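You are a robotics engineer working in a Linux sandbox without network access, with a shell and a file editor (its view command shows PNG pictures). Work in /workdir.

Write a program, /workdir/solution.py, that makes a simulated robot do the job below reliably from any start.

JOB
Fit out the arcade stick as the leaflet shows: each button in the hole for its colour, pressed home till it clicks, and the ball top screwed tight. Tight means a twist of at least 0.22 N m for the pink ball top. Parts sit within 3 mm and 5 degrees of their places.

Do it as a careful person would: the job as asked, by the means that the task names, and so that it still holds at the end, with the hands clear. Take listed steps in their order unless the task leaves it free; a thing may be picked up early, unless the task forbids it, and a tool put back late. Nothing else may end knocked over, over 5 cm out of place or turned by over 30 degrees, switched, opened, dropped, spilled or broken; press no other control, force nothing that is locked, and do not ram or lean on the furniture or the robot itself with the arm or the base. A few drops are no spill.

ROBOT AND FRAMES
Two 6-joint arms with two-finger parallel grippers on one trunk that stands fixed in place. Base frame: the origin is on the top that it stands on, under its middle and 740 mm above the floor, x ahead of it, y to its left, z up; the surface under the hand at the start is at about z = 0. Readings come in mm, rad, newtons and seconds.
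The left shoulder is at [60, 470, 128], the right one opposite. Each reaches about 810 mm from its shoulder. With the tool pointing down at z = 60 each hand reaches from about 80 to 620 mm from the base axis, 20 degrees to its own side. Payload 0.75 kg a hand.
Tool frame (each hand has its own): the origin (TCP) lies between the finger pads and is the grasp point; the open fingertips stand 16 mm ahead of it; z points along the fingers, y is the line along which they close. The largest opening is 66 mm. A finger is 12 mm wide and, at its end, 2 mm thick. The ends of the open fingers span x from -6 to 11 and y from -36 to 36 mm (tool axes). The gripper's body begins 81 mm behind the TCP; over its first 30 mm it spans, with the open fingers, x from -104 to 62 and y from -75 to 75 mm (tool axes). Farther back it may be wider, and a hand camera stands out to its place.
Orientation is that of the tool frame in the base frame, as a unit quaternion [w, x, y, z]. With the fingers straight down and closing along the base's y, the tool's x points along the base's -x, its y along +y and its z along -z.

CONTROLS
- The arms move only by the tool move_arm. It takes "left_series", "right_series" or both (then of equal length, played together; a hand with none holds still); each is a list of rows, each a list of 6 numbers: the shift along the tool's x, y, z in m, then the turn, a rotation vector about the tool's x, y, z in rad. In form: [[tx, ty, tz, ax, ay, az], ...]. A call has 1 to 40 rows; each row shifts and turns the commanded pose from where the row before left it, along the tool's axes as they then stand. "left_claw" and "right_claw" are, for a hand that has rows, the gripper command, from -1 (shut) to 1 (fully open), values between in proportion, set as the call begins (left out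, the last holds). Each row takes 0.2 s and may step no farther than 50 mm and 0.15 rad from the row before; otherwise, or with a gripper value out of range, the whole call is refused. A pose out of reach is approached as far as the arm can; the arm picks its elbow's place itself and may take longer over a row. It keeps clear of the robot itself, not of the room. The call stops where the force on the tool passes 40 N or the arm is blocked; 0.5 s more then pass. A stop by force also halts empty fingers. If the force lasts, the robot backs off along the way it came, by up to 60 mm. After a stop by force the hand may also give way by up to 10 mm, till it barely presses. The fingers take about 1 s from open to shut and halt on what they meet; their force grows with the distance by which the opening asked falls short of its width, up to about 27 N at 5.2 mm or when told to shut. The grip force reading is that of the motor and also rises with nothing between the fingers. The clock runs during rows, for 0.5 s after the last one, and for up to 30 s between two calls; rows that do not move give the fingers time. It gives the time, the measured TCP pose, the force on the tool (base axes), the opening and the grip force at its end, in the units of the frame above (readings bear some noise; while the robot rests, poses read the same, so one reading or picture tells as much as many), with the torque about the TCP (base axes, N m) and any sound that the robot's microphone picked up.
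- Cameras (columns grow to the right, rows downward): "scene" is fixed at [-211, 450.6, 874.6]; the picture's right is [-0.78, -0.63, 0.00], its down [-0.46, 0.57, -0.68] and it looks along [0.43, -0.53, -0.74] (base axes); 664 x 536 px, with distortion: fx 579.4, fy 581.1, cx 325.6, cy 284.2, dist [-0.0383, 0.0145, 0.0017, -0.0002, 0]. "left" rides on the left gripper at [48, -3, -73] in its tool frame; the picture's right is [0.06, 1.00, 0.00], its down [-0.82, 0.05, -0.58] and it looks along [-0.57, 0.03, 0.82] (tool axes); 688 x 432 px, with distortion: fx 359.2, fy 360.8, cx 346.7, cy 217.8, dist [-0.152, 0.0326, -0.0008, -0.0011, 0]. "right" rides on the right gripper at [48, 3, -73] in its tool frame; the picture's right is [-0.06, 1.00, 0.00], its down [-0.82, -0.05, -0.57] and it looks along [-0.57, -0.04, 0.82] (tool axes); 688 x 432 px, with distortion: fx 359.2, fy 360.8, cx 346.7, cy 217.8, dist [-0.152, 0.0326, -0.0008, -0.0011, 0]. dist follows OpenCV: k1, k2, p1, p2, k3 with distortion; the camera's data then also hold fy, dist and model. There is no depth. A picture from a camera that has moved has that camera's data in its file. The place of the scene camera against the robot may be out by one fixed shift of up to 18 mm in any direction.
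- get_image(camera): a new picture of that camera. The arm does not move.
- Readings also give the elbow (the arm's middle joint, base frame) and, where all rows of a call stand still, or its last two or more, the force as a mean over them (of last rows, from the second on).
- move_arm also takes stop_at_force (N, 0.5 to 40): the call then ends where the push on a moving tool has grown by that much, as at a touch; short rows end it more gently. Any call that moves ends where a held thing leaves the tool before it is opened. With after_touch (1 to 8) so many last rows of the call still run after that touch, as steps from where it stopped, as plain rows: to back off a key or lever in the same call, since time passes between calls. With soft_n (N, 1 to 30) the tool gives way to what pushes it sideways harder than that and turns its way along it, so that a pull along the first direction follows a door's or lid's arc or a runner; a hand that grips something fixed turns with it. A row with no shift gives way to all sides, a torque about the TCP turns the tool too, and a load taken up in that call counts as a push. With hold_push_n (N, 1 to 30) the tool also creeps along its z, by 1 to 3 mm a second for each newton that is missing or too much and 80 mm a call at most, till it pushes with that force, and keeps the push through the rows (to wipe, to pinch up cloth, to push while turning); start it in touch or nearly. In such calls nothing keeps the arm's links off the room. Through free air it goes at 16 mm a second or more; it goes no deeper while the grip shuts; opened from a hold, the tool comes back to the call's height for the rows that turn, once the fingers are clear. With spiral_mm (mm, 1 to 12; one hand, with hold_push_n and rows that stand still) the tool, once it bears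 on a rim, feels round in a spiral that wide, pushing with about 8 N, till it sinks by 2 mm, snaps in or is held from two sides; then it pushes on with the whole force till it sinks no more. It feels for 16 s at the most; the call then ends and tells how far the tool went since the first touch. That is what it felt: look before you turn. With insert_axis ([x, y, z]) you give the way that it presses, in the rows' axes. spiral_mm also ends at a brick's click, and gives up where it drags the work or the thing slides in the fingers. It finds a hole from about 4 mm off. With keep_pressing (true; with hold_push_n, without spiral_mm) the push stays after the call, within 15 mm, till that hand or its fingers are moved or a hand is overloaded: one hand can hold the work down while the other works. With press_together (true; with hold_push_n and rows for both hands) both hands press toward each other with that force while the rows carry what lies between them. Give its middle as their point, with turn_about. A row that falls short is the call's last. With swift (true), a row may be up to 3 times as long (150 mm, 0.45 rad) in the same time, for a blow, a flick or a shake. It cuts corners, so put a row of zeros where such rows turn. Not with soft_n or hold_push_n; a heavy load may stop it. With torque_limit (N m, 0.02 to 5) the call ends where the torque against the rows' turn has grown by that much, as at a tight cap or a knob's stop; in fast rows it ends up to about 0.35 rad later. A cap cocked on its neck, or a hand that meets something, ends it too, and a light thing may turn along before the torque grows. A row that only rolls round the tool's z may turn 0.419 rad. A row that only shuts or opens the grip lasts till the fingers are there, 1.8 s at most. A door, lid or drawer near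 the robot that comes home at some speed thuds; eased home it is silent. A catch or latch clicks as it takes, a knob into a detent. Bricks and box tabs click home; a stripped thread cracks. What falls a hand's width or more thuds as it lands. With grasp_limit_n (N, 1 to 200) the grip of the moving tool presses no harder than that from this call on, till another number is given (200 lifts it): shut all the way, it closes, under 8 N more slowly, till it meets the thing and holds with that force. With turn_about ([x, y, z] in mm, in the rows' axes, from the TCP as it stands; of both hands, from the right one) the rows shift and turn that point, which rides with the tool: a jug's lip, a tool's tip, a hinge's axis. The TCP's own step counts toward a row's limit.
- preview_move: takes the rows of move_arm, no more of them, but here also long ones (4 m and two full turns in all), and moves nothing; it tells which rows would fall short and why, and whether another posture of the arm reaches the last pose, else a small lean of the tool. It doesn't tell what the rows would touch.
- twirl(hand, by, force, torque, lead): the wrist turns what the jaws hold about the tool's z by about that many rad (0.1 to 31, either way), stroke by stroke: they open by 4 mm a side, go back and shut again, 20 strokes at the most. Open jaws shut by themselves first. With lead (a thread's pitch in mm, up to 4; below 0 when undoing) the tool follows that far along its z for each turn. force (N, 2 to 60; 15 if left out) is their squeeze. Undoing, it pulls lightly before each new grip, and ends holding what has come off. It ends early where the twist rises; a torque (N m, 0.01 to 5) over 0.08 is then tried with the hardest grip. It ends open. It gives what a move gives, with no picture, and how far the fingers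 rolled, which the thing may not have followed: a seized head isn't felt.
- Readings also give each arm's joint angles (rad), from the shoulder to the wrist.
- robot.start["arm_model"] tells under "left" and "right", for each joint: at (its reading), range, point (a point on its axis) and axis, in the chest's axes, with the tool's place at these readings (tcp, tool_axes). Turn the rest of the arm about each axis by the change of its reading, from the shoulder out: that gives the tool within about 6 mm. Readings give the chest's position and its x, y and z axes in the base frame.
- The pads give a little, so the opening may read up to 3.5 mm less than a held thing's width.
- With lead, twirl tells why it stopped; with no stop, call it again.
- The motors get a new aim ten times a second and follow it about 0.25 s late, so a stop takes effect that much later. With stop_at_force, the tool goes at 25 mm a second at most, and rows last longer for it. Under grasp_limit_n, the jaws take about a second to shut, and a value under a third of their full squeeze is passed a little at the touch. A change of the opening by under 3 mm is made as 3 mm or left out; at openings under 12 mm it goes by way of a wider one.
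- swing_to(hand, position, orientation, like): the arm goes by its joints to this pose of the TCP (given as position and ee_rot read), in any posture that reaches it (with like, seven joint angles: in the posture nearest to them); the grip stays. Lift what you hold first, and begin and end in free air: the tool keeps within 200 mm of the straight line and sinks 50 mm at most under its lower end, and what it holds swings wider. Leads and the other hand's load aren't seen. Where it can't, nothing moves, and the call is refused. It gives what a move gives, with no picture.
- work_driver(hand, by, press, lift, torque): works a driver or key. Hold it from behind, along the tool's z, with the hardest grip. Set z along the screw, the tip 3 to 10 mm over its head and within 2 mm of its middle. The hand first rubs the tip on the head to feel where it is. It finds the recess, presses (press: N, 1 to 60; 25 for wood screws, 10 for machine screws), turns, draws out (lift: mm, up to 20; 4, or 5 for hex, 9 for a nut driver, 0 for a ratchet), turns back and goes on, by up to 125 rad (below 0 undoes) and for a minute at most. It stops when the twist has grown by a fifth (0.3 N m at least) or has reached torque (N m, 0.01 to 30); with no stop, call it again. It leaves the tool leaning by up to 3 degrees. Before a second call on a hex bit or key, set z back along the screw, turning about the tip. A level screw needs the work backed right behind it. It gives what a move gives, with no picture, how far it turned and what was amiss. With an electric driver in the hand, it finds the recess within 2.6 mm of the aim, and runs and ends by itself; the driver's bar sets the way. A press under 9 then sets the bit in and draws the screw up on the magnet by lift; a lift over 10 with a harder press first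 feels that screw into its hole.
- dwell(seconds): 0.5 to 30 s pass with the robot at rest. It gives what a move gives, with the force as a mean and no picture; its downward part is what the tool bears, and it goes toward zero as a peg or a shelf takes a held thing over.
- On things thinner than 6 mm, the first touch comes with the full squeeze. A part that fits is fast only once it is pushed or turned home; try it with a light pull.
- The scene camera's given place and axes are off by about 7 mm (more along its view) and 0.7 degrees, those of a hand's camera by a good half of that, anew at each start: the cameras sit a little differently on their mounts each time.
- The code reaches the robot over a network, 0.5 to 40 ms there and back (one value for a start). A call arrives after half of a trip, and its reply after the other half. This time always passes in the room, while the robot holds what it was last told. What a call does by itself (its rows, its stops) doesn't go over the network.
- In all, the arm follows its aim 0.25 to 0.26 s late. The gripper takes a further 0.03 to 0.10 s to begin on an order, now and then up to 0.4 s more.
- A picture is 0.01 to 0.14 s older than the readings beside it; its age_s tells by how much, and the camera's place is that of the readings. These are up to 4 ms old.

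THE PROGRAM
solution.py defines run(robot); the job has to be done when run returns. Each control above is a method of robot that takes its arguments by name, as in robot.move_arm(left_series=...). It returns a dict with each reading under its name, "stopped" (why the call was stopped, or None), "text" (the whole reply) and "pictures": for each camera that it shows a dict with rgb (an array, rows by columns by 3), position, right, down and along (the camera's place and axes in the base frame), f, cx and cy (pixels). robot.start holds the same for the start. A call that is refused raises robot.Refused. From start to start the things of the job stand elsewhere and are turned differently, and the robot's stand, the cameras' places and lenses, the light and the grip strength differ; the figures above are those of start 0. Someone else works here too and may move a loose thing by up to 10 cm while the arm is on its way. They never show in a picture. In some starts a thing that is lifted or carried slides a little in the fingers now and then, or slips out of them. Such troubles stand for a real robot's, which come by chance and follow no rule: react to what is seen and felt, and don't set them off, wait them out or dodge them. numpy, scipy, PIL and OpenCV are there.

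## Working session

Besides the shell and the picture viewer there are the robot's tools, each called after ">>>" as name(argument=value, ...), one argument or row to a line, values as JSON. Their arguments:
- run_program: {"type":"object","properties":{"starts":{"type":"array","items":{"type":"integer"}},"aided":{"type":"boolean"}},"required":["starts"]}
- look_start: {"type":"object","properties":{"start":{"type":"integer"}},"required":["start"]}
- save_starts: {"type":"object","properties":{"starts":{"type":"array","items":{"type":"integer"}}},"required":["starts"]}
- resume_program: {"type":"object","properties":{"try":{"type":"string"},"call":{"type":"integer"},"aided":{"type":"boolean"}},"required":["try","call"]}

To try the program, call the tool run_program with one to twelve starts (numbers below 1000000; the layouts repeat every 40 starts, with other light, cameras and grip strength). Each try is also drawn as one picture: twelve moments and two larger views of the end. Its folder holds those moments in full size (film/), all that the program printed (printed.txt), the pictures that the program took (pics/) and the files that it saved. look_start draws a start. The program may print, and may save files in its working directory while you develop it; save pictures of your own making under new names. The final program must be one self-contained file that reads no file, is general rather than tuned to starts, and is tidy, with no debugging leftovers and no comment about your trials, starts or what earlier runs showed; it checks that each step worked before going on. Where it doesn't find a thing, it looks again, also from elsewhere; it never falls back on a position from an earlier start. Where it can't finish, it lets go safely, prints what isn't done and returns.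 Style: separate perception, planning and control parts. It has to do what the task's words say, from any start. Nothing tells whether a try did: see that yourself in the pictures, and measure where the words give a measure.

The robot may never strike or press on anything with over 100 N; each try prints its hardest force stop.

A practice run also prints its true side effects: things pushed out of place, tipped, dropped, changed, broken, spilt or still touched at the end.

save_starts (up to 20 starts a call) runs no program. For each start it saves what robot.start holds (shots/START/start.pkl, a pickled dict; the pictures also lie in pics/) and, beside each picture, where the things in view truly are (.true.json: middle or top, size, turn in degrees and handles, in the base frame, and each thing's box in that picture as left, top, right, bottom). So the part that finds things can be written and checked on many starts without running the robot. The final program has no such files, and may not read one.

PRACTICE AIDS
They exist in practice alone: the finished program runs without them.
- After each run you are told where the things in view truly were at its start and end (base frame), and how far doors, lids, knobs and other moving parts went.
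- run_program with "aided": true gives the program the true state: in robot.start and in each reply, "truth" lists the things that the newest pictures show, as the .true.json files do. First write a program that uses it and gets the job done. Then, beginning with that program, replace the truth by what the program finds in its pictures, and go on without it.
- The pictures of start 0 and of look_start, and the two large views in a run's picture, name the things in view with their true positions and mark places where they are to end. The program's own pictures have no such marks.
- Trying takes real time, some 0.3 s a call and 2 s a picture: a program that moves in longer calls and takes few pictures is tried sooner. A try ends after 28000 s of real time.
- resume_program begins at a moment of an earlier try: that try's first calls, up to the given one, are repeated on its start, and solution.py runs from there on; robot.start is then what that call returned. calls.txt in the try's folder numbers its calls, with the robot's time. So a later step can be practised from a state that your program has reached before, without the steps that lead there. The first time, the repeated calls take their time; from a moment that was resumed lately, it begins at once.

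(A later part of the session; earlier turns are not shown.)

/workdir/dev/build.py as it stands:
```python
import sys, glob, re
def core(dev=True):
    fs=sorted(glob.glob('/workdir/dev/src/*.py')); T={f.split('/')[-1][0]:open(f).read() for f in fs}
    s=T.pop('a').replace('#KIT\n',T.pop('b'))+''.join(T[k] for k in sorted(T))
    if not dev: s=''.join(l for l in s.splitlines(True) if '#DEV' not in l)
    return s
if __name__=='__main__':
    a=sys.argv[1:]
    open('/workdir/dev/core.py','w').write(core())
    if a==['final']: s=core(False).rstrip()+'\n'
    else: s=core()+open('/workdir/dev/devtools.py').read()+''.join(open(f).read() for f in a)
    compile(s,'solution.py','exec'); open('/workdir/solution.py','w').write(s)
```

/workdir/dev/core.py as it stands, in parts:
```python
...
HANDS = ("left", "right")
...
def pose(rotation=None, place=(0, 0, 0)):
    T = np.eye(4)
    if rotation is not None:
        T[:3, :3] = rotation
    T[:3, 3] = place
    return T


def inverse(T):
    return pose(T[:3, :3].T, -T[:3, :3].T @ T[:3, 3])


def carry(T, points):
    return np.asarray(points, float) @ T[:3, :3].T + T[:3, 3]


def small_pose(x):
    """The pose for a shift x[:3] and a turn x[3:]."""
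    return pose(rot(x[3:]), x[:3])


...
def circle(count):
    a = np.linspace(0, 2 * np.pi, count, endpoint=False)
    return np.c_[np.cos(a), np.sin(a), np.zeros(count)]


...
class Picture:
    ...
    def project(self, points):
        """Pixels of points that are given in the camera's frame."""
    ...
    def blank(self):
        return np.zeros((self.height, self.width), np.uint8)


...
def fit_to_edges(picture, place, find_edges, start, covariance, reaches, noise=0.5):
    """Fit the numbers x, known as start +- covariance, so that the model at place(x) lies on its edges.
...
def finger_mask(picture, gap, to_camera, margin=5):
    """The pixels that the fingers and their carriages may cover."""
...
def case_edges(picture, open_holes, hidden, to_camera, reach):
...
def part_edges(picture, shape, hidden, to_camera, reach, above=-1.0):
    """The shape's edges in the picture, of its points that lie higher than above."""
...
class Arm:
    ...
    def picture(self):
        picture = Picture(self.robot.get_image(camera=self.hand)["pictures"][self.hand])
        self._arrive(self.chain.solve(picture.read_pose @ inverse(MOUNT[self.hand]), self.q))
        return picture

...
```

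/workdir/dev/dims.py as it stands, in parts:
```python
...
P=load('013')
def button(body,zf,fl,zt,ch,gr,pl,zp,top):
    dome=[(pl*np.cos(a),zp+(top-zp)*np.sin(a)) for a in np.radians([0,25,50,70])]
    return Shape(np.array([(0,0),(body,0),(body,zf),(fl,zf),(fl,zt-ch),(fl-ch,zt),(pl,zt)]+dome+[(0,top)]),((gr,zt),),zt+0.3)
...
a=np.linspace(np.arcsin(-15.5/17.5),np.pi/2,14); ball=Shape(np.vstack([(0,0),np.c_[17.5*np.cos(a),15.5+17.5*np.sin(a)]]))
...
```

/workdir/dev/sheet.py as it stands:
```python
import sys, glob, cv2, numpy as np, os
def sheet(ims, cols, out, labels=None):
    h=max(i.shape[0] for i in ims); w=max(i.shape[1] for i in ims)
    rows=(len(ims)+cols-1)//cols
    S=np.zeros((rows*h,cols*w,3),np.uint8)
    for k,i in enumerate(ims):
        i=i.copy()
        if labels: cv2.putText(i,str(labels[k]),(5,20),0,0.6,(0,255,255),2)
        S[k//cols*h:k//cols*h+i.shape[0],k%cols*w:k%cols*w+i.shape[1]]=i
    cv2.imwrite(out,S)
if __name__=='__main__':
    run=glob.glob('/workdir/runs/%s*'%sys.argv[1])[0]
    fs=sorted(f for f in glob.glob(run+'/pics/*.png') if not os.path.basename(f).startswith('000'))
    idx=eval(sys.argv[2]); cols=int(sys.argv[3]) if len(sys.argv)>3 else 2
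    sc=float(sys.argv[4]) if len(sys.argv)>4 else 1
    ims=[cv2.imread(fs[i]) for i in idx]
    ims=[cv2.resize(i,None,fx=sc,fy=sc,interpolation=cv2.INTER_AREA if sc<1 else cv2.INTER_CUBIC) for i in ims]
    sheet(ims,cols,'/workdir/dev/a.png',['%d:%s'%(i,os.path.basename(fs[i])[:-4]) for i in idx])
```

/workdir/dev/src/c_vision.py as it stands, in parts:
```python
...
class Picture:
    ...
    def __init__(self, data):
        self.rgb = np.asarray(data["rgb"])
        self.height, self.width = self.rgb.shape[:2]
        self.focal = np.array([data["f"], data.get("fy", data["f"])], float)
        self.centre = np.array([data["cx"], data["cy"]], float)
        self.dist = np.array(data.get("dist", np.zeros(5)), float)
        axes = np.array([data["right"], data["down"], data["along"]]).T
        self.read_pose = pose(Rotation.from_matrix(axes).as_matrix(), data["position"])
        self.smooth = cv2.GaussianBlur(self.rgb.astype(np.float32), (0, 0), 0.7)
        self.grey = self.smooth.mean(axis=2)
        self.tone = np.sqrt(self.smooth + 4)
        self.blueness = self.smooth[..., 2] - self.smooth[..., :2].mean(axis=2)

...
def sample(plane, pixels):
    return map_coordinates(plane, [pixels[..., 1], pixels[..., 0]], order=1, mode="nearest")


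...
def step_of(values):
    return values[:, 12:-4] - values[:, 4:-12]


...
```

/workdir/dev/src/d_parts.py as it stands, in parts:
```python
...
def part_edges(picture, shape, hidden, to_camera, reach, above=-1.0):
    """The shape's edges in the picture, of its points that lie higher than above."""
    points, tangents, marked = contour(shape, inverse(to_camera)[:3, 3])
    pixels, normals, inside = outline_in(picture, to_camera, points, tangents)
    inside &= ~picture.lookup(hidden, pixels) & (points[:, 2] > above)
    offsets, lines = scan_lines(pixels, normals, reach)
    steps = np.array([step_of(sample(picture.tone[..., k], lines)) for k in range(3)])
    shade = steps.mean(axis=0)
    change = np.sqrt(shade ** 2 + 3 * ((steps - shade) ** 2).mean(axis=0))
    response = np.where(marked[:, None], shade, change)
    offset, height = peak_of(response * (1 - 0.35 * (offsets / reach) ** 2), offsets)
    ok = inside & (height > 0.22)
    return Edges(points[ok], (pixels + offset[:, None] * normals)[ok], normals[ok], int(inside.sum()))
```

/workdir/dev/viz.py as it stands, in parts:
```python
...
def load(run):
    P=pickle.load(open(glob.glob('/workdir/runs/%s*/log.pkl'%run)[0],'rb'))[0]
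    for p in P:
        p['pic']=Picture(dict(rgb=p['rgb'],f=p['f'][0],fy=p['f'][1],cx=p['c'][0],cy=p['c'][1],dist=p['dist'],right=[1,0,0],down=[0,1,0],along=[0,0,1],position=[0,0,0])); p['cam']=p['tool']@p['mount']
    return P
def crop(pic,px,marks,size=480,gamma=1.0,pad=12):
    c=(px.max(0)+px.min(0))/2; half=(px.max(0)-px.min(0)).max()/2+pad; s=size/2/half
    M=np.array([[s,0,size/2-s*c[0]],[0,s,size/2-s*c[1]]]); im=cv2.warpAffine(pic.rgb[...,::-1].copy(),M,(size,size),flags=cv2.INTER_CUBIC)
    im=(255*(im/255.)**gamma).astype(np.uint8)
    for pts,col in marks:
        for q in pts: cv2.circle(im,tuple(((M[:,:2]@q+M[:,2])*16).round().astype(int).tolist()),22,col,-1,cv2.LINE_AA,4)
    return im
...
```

View /workdir/dev/a.png

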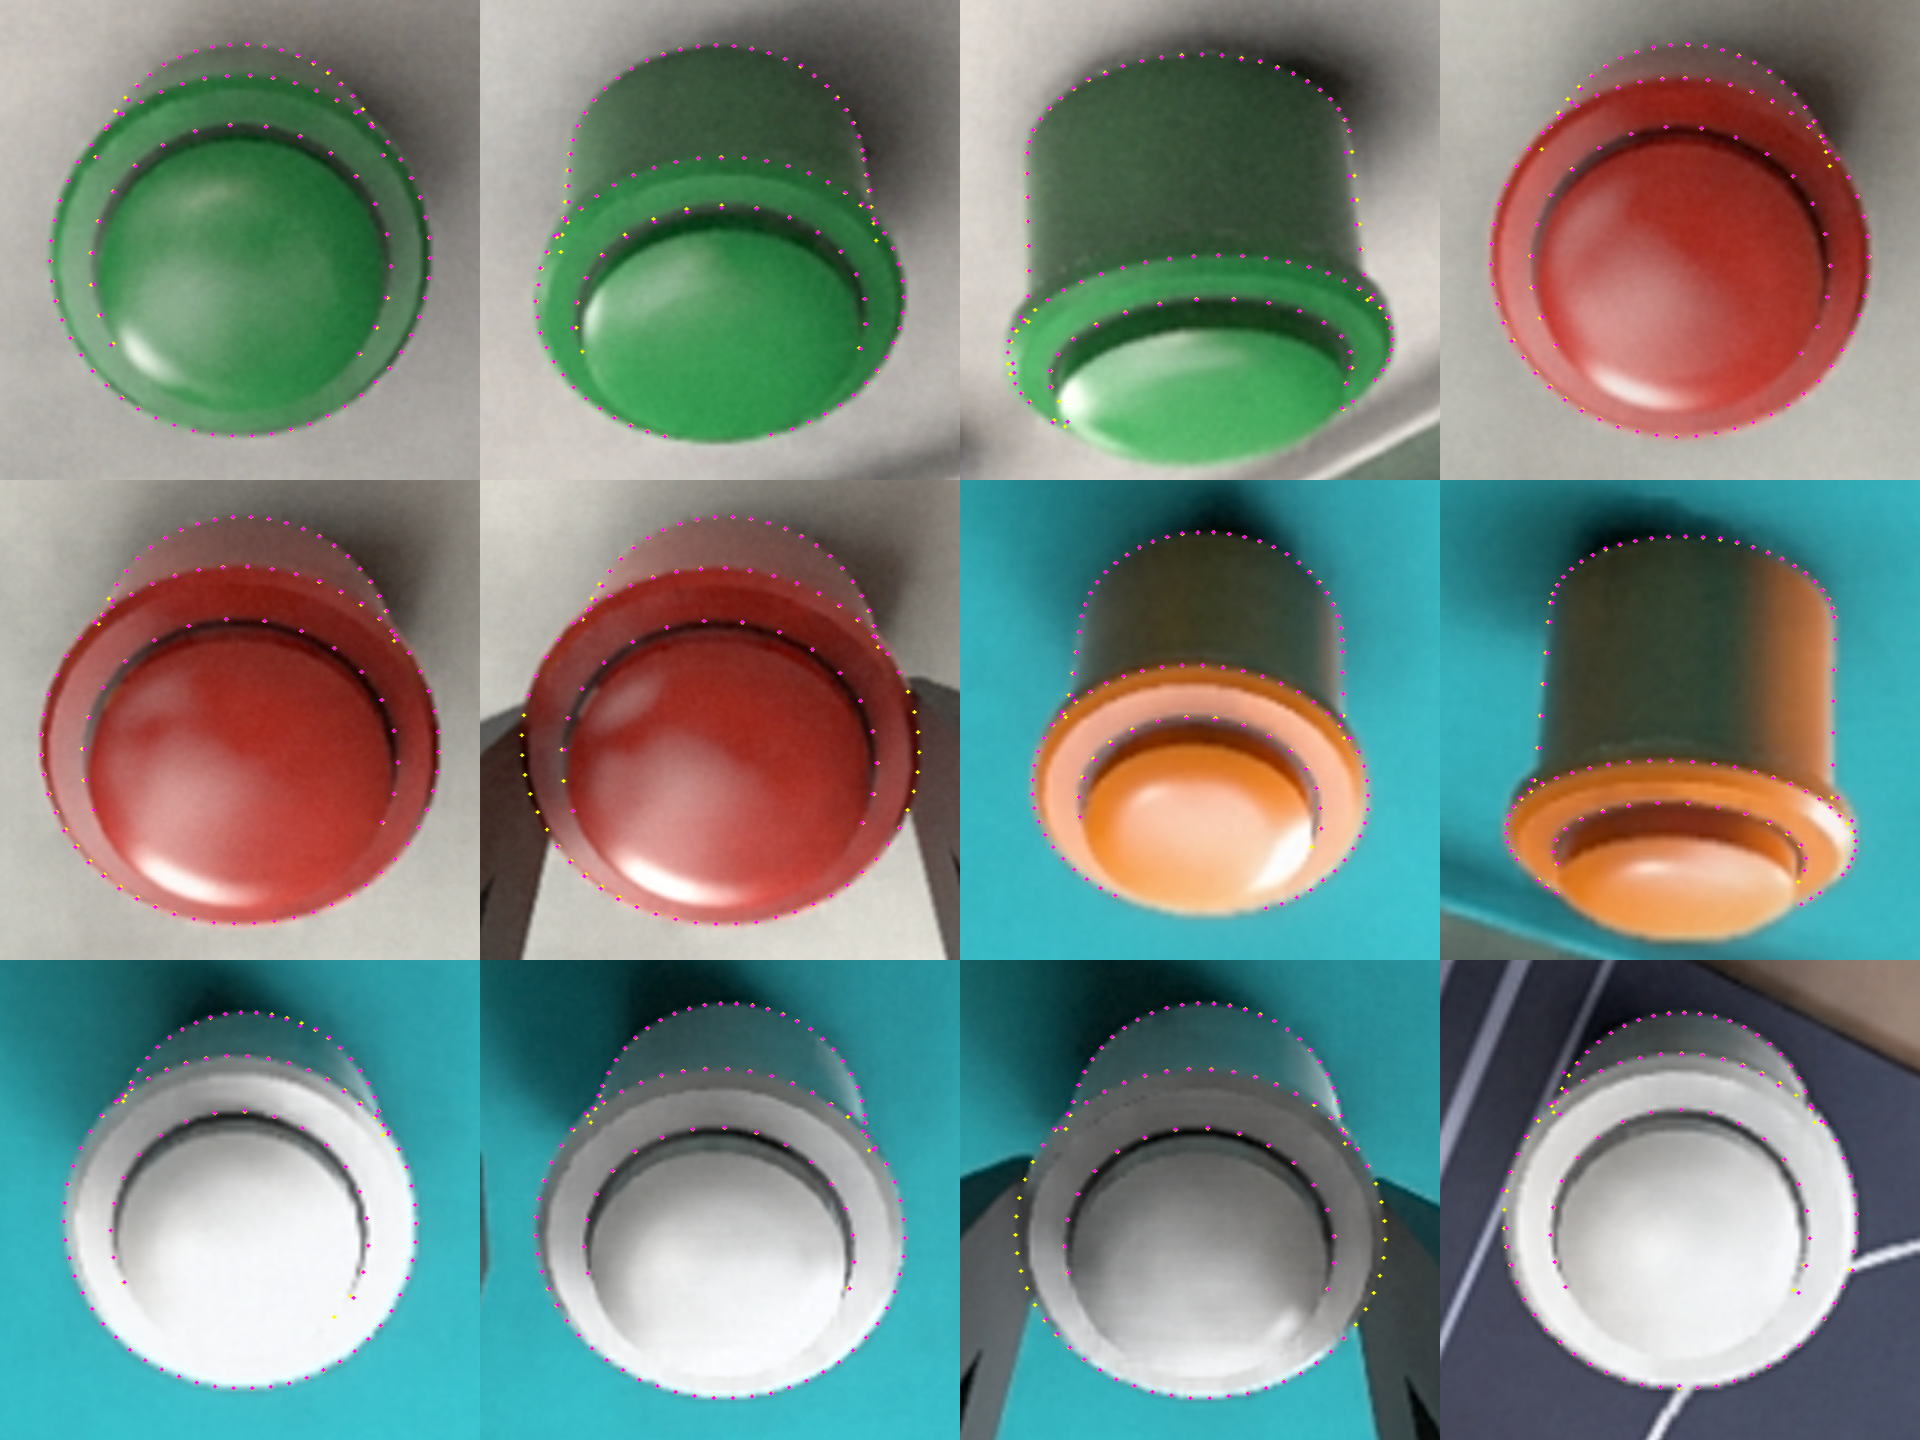

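```bash
cd /workdir/dev; cat > dims3.py <<'E'
from dims import *
Q=load('008')
big=button(14.7,20,16.5,21.6,1.4,12.94,12.2,24.5,27.5); small=button(11.65,20,13.5,21.4,1.3,9.8,9.2,24.5,27.5)
ims=[]
for p,sh,pl,ab in ((Q[10],big,(-12,-4,-19),19.5),(Q[12],big,(-12,-4,-20),19.5),(Q[9],big,(-11,-4,-3),4),(P[49],small,(-113.8,-54.8,0),-1),(P[48],small,(-113,-54.8,0),-1),(P[43],ball,(-47.8,-51.4,0),-1),(P[35],washer,(-99.7,56.1,0),-1),(P[29],sleeve,(-51.8,45.6,0),-1)):
    pic=p['pic']; hid=finger_mask(pic,p['gap'],inverse(p['mount']),4); base=inverse(p['cam'])@p['case']
    m=pic.blank(); cv2.fillConvexPoly(m,cv2.convexHull(pic.project(carry(base@pose(None,pl),np.vstack([circle(24)*(sh.radius+2)+[0,0,z] for z in (max(ab,0),sh.height)]))).astype(np.int32)),1)
    x,cov,ag,so=fit_to_edges(pic,lambda x:small_pose(x)@base,lambda T,r:case_edges(pic,[k for k in range(11) if k!=3],hid|(m>0),T,r),np.zeros(6),np.diag([2,2,2,.01,.01,.01])**2,(5,3,2,2))
    C=small_pose(x)@base; f=lambda x:C@pose(None,pl)@small_pose(np.r_[x,0])
    y,cv,a2,s2=fit_to_edges(pic,f,lambda T,r:part_edges(pic,sh,hid,T,r,ab),np.zeros(5),np.diag([2,2,3,*([.05,.05] if p is Q[9] else [.001,.001])])**2,(6,4,3,2,2))
    print(p['tag'],x[:3],ag,so,'part',pl+y[:3],np.degrees(y[3:]),a2,s2,np.sqrt(np.diag(cv))[:3])
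E
python3 dims3.py
```

```text
released [-0.08  0.02  0.08] 182 197 part [-11.24  -4.64 -15.04] [-0. -0.] 72 76 [0.06 0.05 0.14]
pressed [-0.1   0.18 -0.09] 141 160 part [-11.31  -4.37 -16.23] [-0. -0.] 49 49 [0.07 0.04 0.25]
in [-0.27  0.27 -0.11] 153 173 part [-11.    -4.85  -0.13] [-0.51  1.53] 53 54 [0.24 0.15 0.24]
small white on panel [ 0.04  0.35 -0.59] 358 377 part [-114.14  -56.2     4.07] [ 0.01 -0.02] 93 103 [0.06 0.04 0.18]
small white set [-0.23  0.32 -1.08] 142 165 part [-113.92  -56.02    2.95] [ 0.03 -0.03] 74 86 [0.06 0.04 0.13]
ball on panel [-0.06  0.16 -0.34] 361 370 part [-47.96 -51.79   0.91] [0. 0.] 62 64 [0.07 0.04 0.15]
washer on panel [-0.45  0.43 -0.2 ] 127 127 part [-99.78  56.22  -1.94] [-0.  0.] 84 84 [0.07 0.05 0.18]
sleeve on panel [-0.61  0.34 -0.43] 202 205 part [-51.31  46.    -3.33] [-0.01  0.03] 95 104 [0.11 0.08 0.34]
```

```bash
cd /workdir/dev; python3 - <<'E'
s=open('src/d_parts.py').read()
s=s.replace("""    steps = np.array([step_of(sample(picture.tone[..., k], lines)) for k in range(3)])
""","""    values = np.array([sample(picture.smooth[..., k], lines) for k in range(3)])
    steps = np.array([step_of(v) for v in values]) / np.sqrt(values.mean(axis=(0, 2)) + 4)[:, None]
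""")
s=s.replace("height > 0.22","height > 0.45")
open('src/d_parts.py','w').write(s)
s=open('src/c_vision.py').read()
s=s.replace("        self.tone = np.sqrt(self.smooth + 4)\n","")
open('src/c_vision.py','w').write(s)
E
python3 build.py; python3 dims3.py; python3 dims2.py; python3 - <<'E'
from viz import *
P=load('013')
ims=[crop(P[i]['pic'],np.array(b),[],size=900,gamma=0.7,pad=0) for i,b in ((8,[[290,40],[420,160]]),(23,[[290,65],[405,180]]))]
sheet(ims,2,'/workdir/dev/a.png')
E
```

```text
released [-0.08  0.02  0.08] 182 197 part [-11.41  -4.51 -15.48] [-0. -0.] 72 76 [0.06 0.04 0.15]
pressed [-0.1   0.18 -0.09] 141 160 part [-11.45  -4.3  -16.5 ] [ 0. -0.] 49 49 [0.07 0.04 0.25]
in [-0.27  0.27 -0.11] 153 173 part [-11.19  -4.62  -0.26] [-0.05  1.86] 53 54 [0.23 0.15 0.22]
small white on panel [ 0.04  0.35 -0.59] 358 377 part [-114.01  -56.15    3.64] [ 0.01 -0.02] 94 103 [0.06 0.04 0.18]
small white set [-0.23  0.32 -1.08] 142 165 part [-113.84  -55.98    2.75] [ 0.03 -0.04] 75 86 [0.06 0.04 0.13]
ball on panel [-0.06  0.16 -0.34] 361 370 part [-47.79 -51.72   0.46] [0. 0.] 63 64 [0.06 0.04 0.15]
washer on panel [-0.45  0.43 -0.2 ] 127 127 part [-99.62  56.34  -2.34] [-0.    0.01] 84 84 [0.07 0.05 0.18]
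sleeve on panel [-0.61  0.34 -0.43] 202 205 part [-51.5   45.89  -2.79] [-0.01  0.02] 100 104 [0.11 0.07 0.35]
big [14.65 20.15 16.5  21.61  1.54 12.91 12.2  24.5  27.5 ] mad 0.126
    [-1.53 -0.84  1.55] [-0.38  0.49]
    [-1.58 -1.39  0.91] [-0.24  0.51]
    [-0.73 -2.85  0.14] [-0.75  0.41]
    [-0.75 -0.55  3.  ] [-0.4  -0.15]
    [-0.77 -0.56  2.26] [-0.18 -0.02]
    [-0.22 -1.75  2.35] [ 0.01 -0.04]
    [-0.56 -0.02  2.8 ] [-0.22 -0.11]
    [-0.78 -0.15  2.46] [-0.05  0.01]
    [ 0.25 -1.78  2.17] [-0.12  0.08]
small [11.59 20.04 13.5  21.33  1.28  9.84  9.2  24.5  27.5 ] mad 0.107
    [0.17 0.32 1.83] [ 0.06 -0.2 ]
    [-0.72  0.36  1.25] [-0.06 -0.18]
    [-0.54  1.06  1.56] [-0.02 -0.24]
    [-0.51 -0.48  2.15] [ 0.13 -0.32]
    [-0.3  -0.25  1.49] [ 0.02 -0.24]
    [2.08 2.31 1.8 ] [ 0.41 -0.54]
    [-1.1   0.48  3.48] [-0.03 -0.11]
```

View /workdir/dev/a.png

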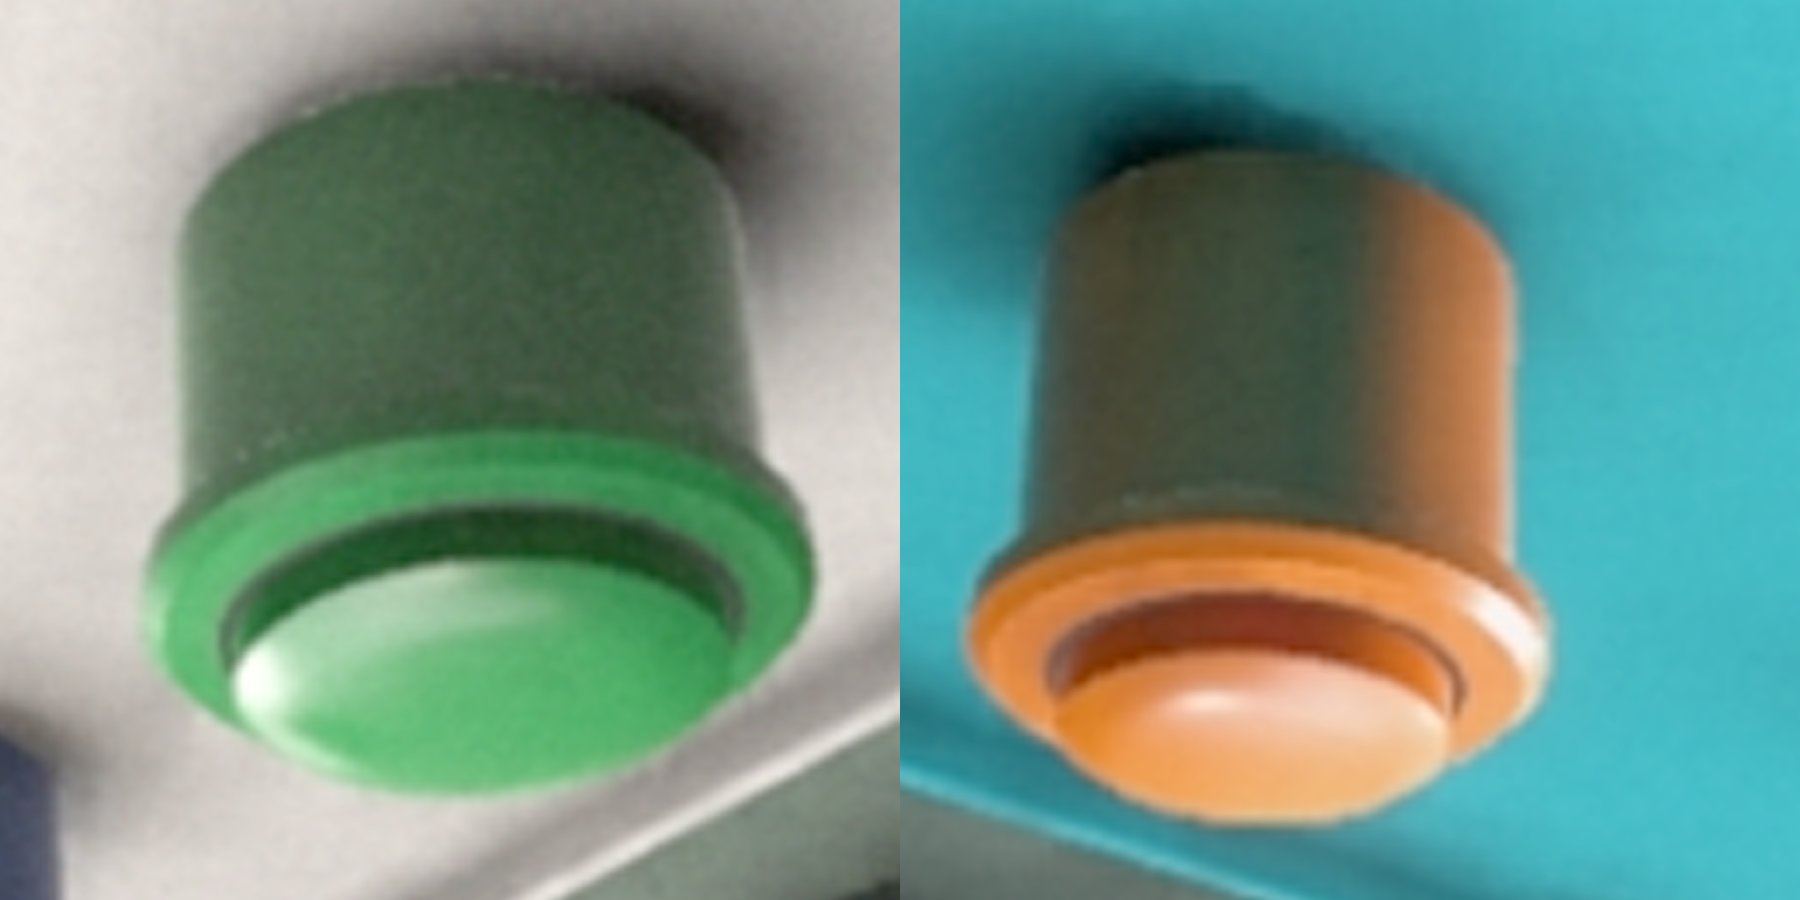

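```bash
cd /workdir/dev; cat > col0.py <<'E'
from viz import *
import json
from an3 import plot
rows={}
tiles={}
for s in sorted(int(d.split('/')[-1]) for d in glob.glob('/workdir/shots/*')):
    for h in HANDS:
        im=cv2.imread(f'/workdir/shots/{s}/pics/000_{h}.png')[...,::-1]; T=json.load(open(f'/workdir/shots/{s}/pics/000_{h}.true.json'))['things']
        for t in T:
            n=t['name']
            if 'button' not in n and n not in('shaft sleeve','dust washer','pink ball top') or 'tray' in n: continue
            l,tp,r,b=t['box']
            if l<3 or tp<3 or r>685 or b>429 or (r-l)<12 or abs((r-l)/(b-tp)-1)>0.4: continue
            w=(r-l);hh=b-tp; c=im[int(tp+hh*.3):int(b-hh*.3)+1,int(l+w*.3):int(r-w*.3)+1].reshape(-1,3)
            rows.setdefault(n,[]).append(np.median(c,0)); tiles.setdefault(n,[]).append(cv2.resize(im[max(tp-4,0):b+4,max(l-4,0):r+4,::-1],(60,60)))
for n,v in rows.items():
    v=np.array(v); hsv=cv2.cvtColor(v[None].astype(np.float32)/255,cv2.COLOR_RGB2HSV)[0]
    H=(hsv[:,0]+60)%360-60
    print(n,len(v),'H',np.percentile(H,[0,5,50,95,100]),'S',np.percentile(hsv[:,1],[0,5,50,95,100]),'V',np.percentile(hsv[:,2],[0,5,50,95,100]))
ims=[]
for n,v in tiles.items(): ims+=(v[::max(1,len(v)//30)]+[np.zeros((60,60,3),np.uint8)]*30)[:30]
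sheet(ims,30,'/workdir/dev/a.png')
E
python3 col0.py
```

```text
Traceback (most recent call last):
  File "/workdir/dev/col0.py", line 12, in <module>
    l,tp,r,b=t['box']
             ~^^^^^^^
KeyError: 'box'
```

View /workdir/dev/a.png

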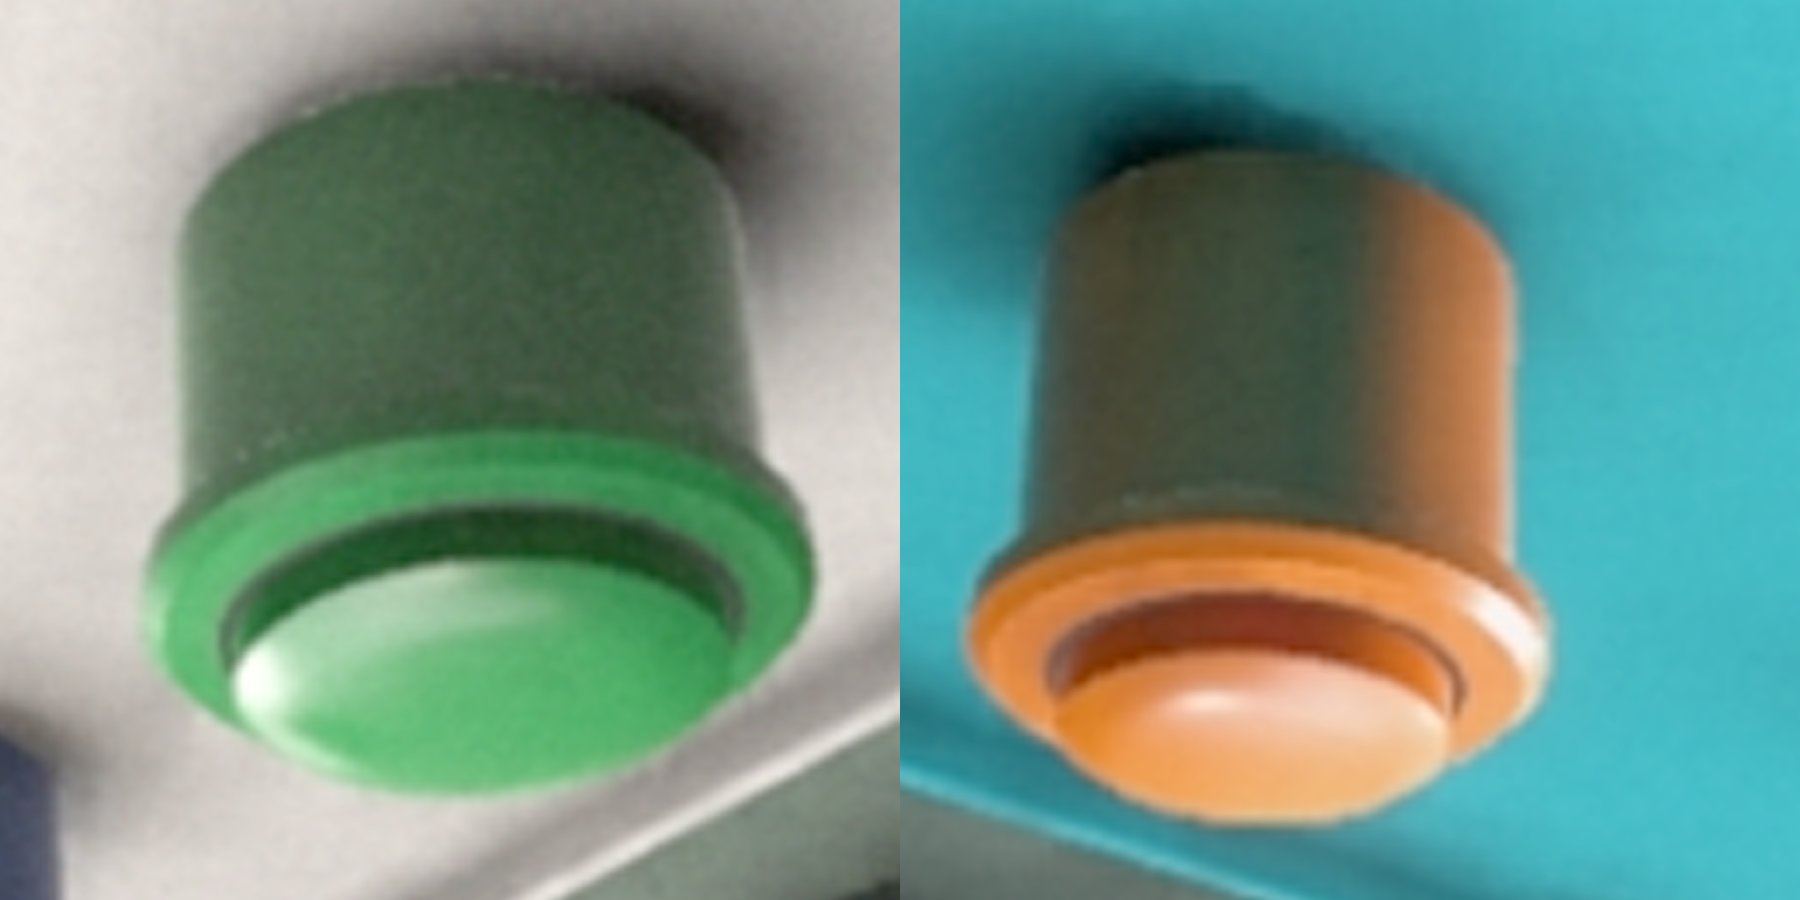

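```bash
cd /workdir/dev; sed -i "s/            l,tp,r,b=t\['box'\]/            if 'box' not in t: continue\n            l,tp,r,b=t['box']/" col0.py; python3 col0.py
```

```text
red arcade button 25 H [-3.27 -0.91  2.38  4.62  4.88] S [0.36 0.42 0.57 0.72 0.73] V [0.75 0.78 0.95 1.   1.  ]
green arcade button 61 H [120.69 125.35 133.37 142.07 144.71] S [0.34 0.36 0.48 0.61 0.63] V [0.52 0.57 0.75 0.89 0.98]
yellow arcade button 26 H [45.24 46.25 57.39 61.3  62.37] S [0.25 0.32 0.42 0.61 0.84] V [0.84 0.85 0.99 1.   1.  ]
blue arcade button 42 H [214.97 218.38 220.92 223.39 224.78] S [0.41 0.47 0.61 0.68 0.73] V [0.65 0.73 0.86 1.   1.  ]
shaft sleeve 3 H [180.   180.41 184.14 186.64 186.92] S [0.59 0.6  0.6  0.68 0.68] V [0.15 0.15 0.15 0.18 0.19]
dust washer 3 H [-38.11  -8.03 262.67 277.41 279.05] S [0.27 0.27 0.28 0.33 0.34] V [0.66 0.68 0.86 0.89 0.89]
pink ball top 1 H [-26.54 -26.54 -26.54 -26.54 -26.54] S [0.56 0.56 0.56 0.56 0.56] V [0.91 0.91 0.91 0.91 0.91]
```

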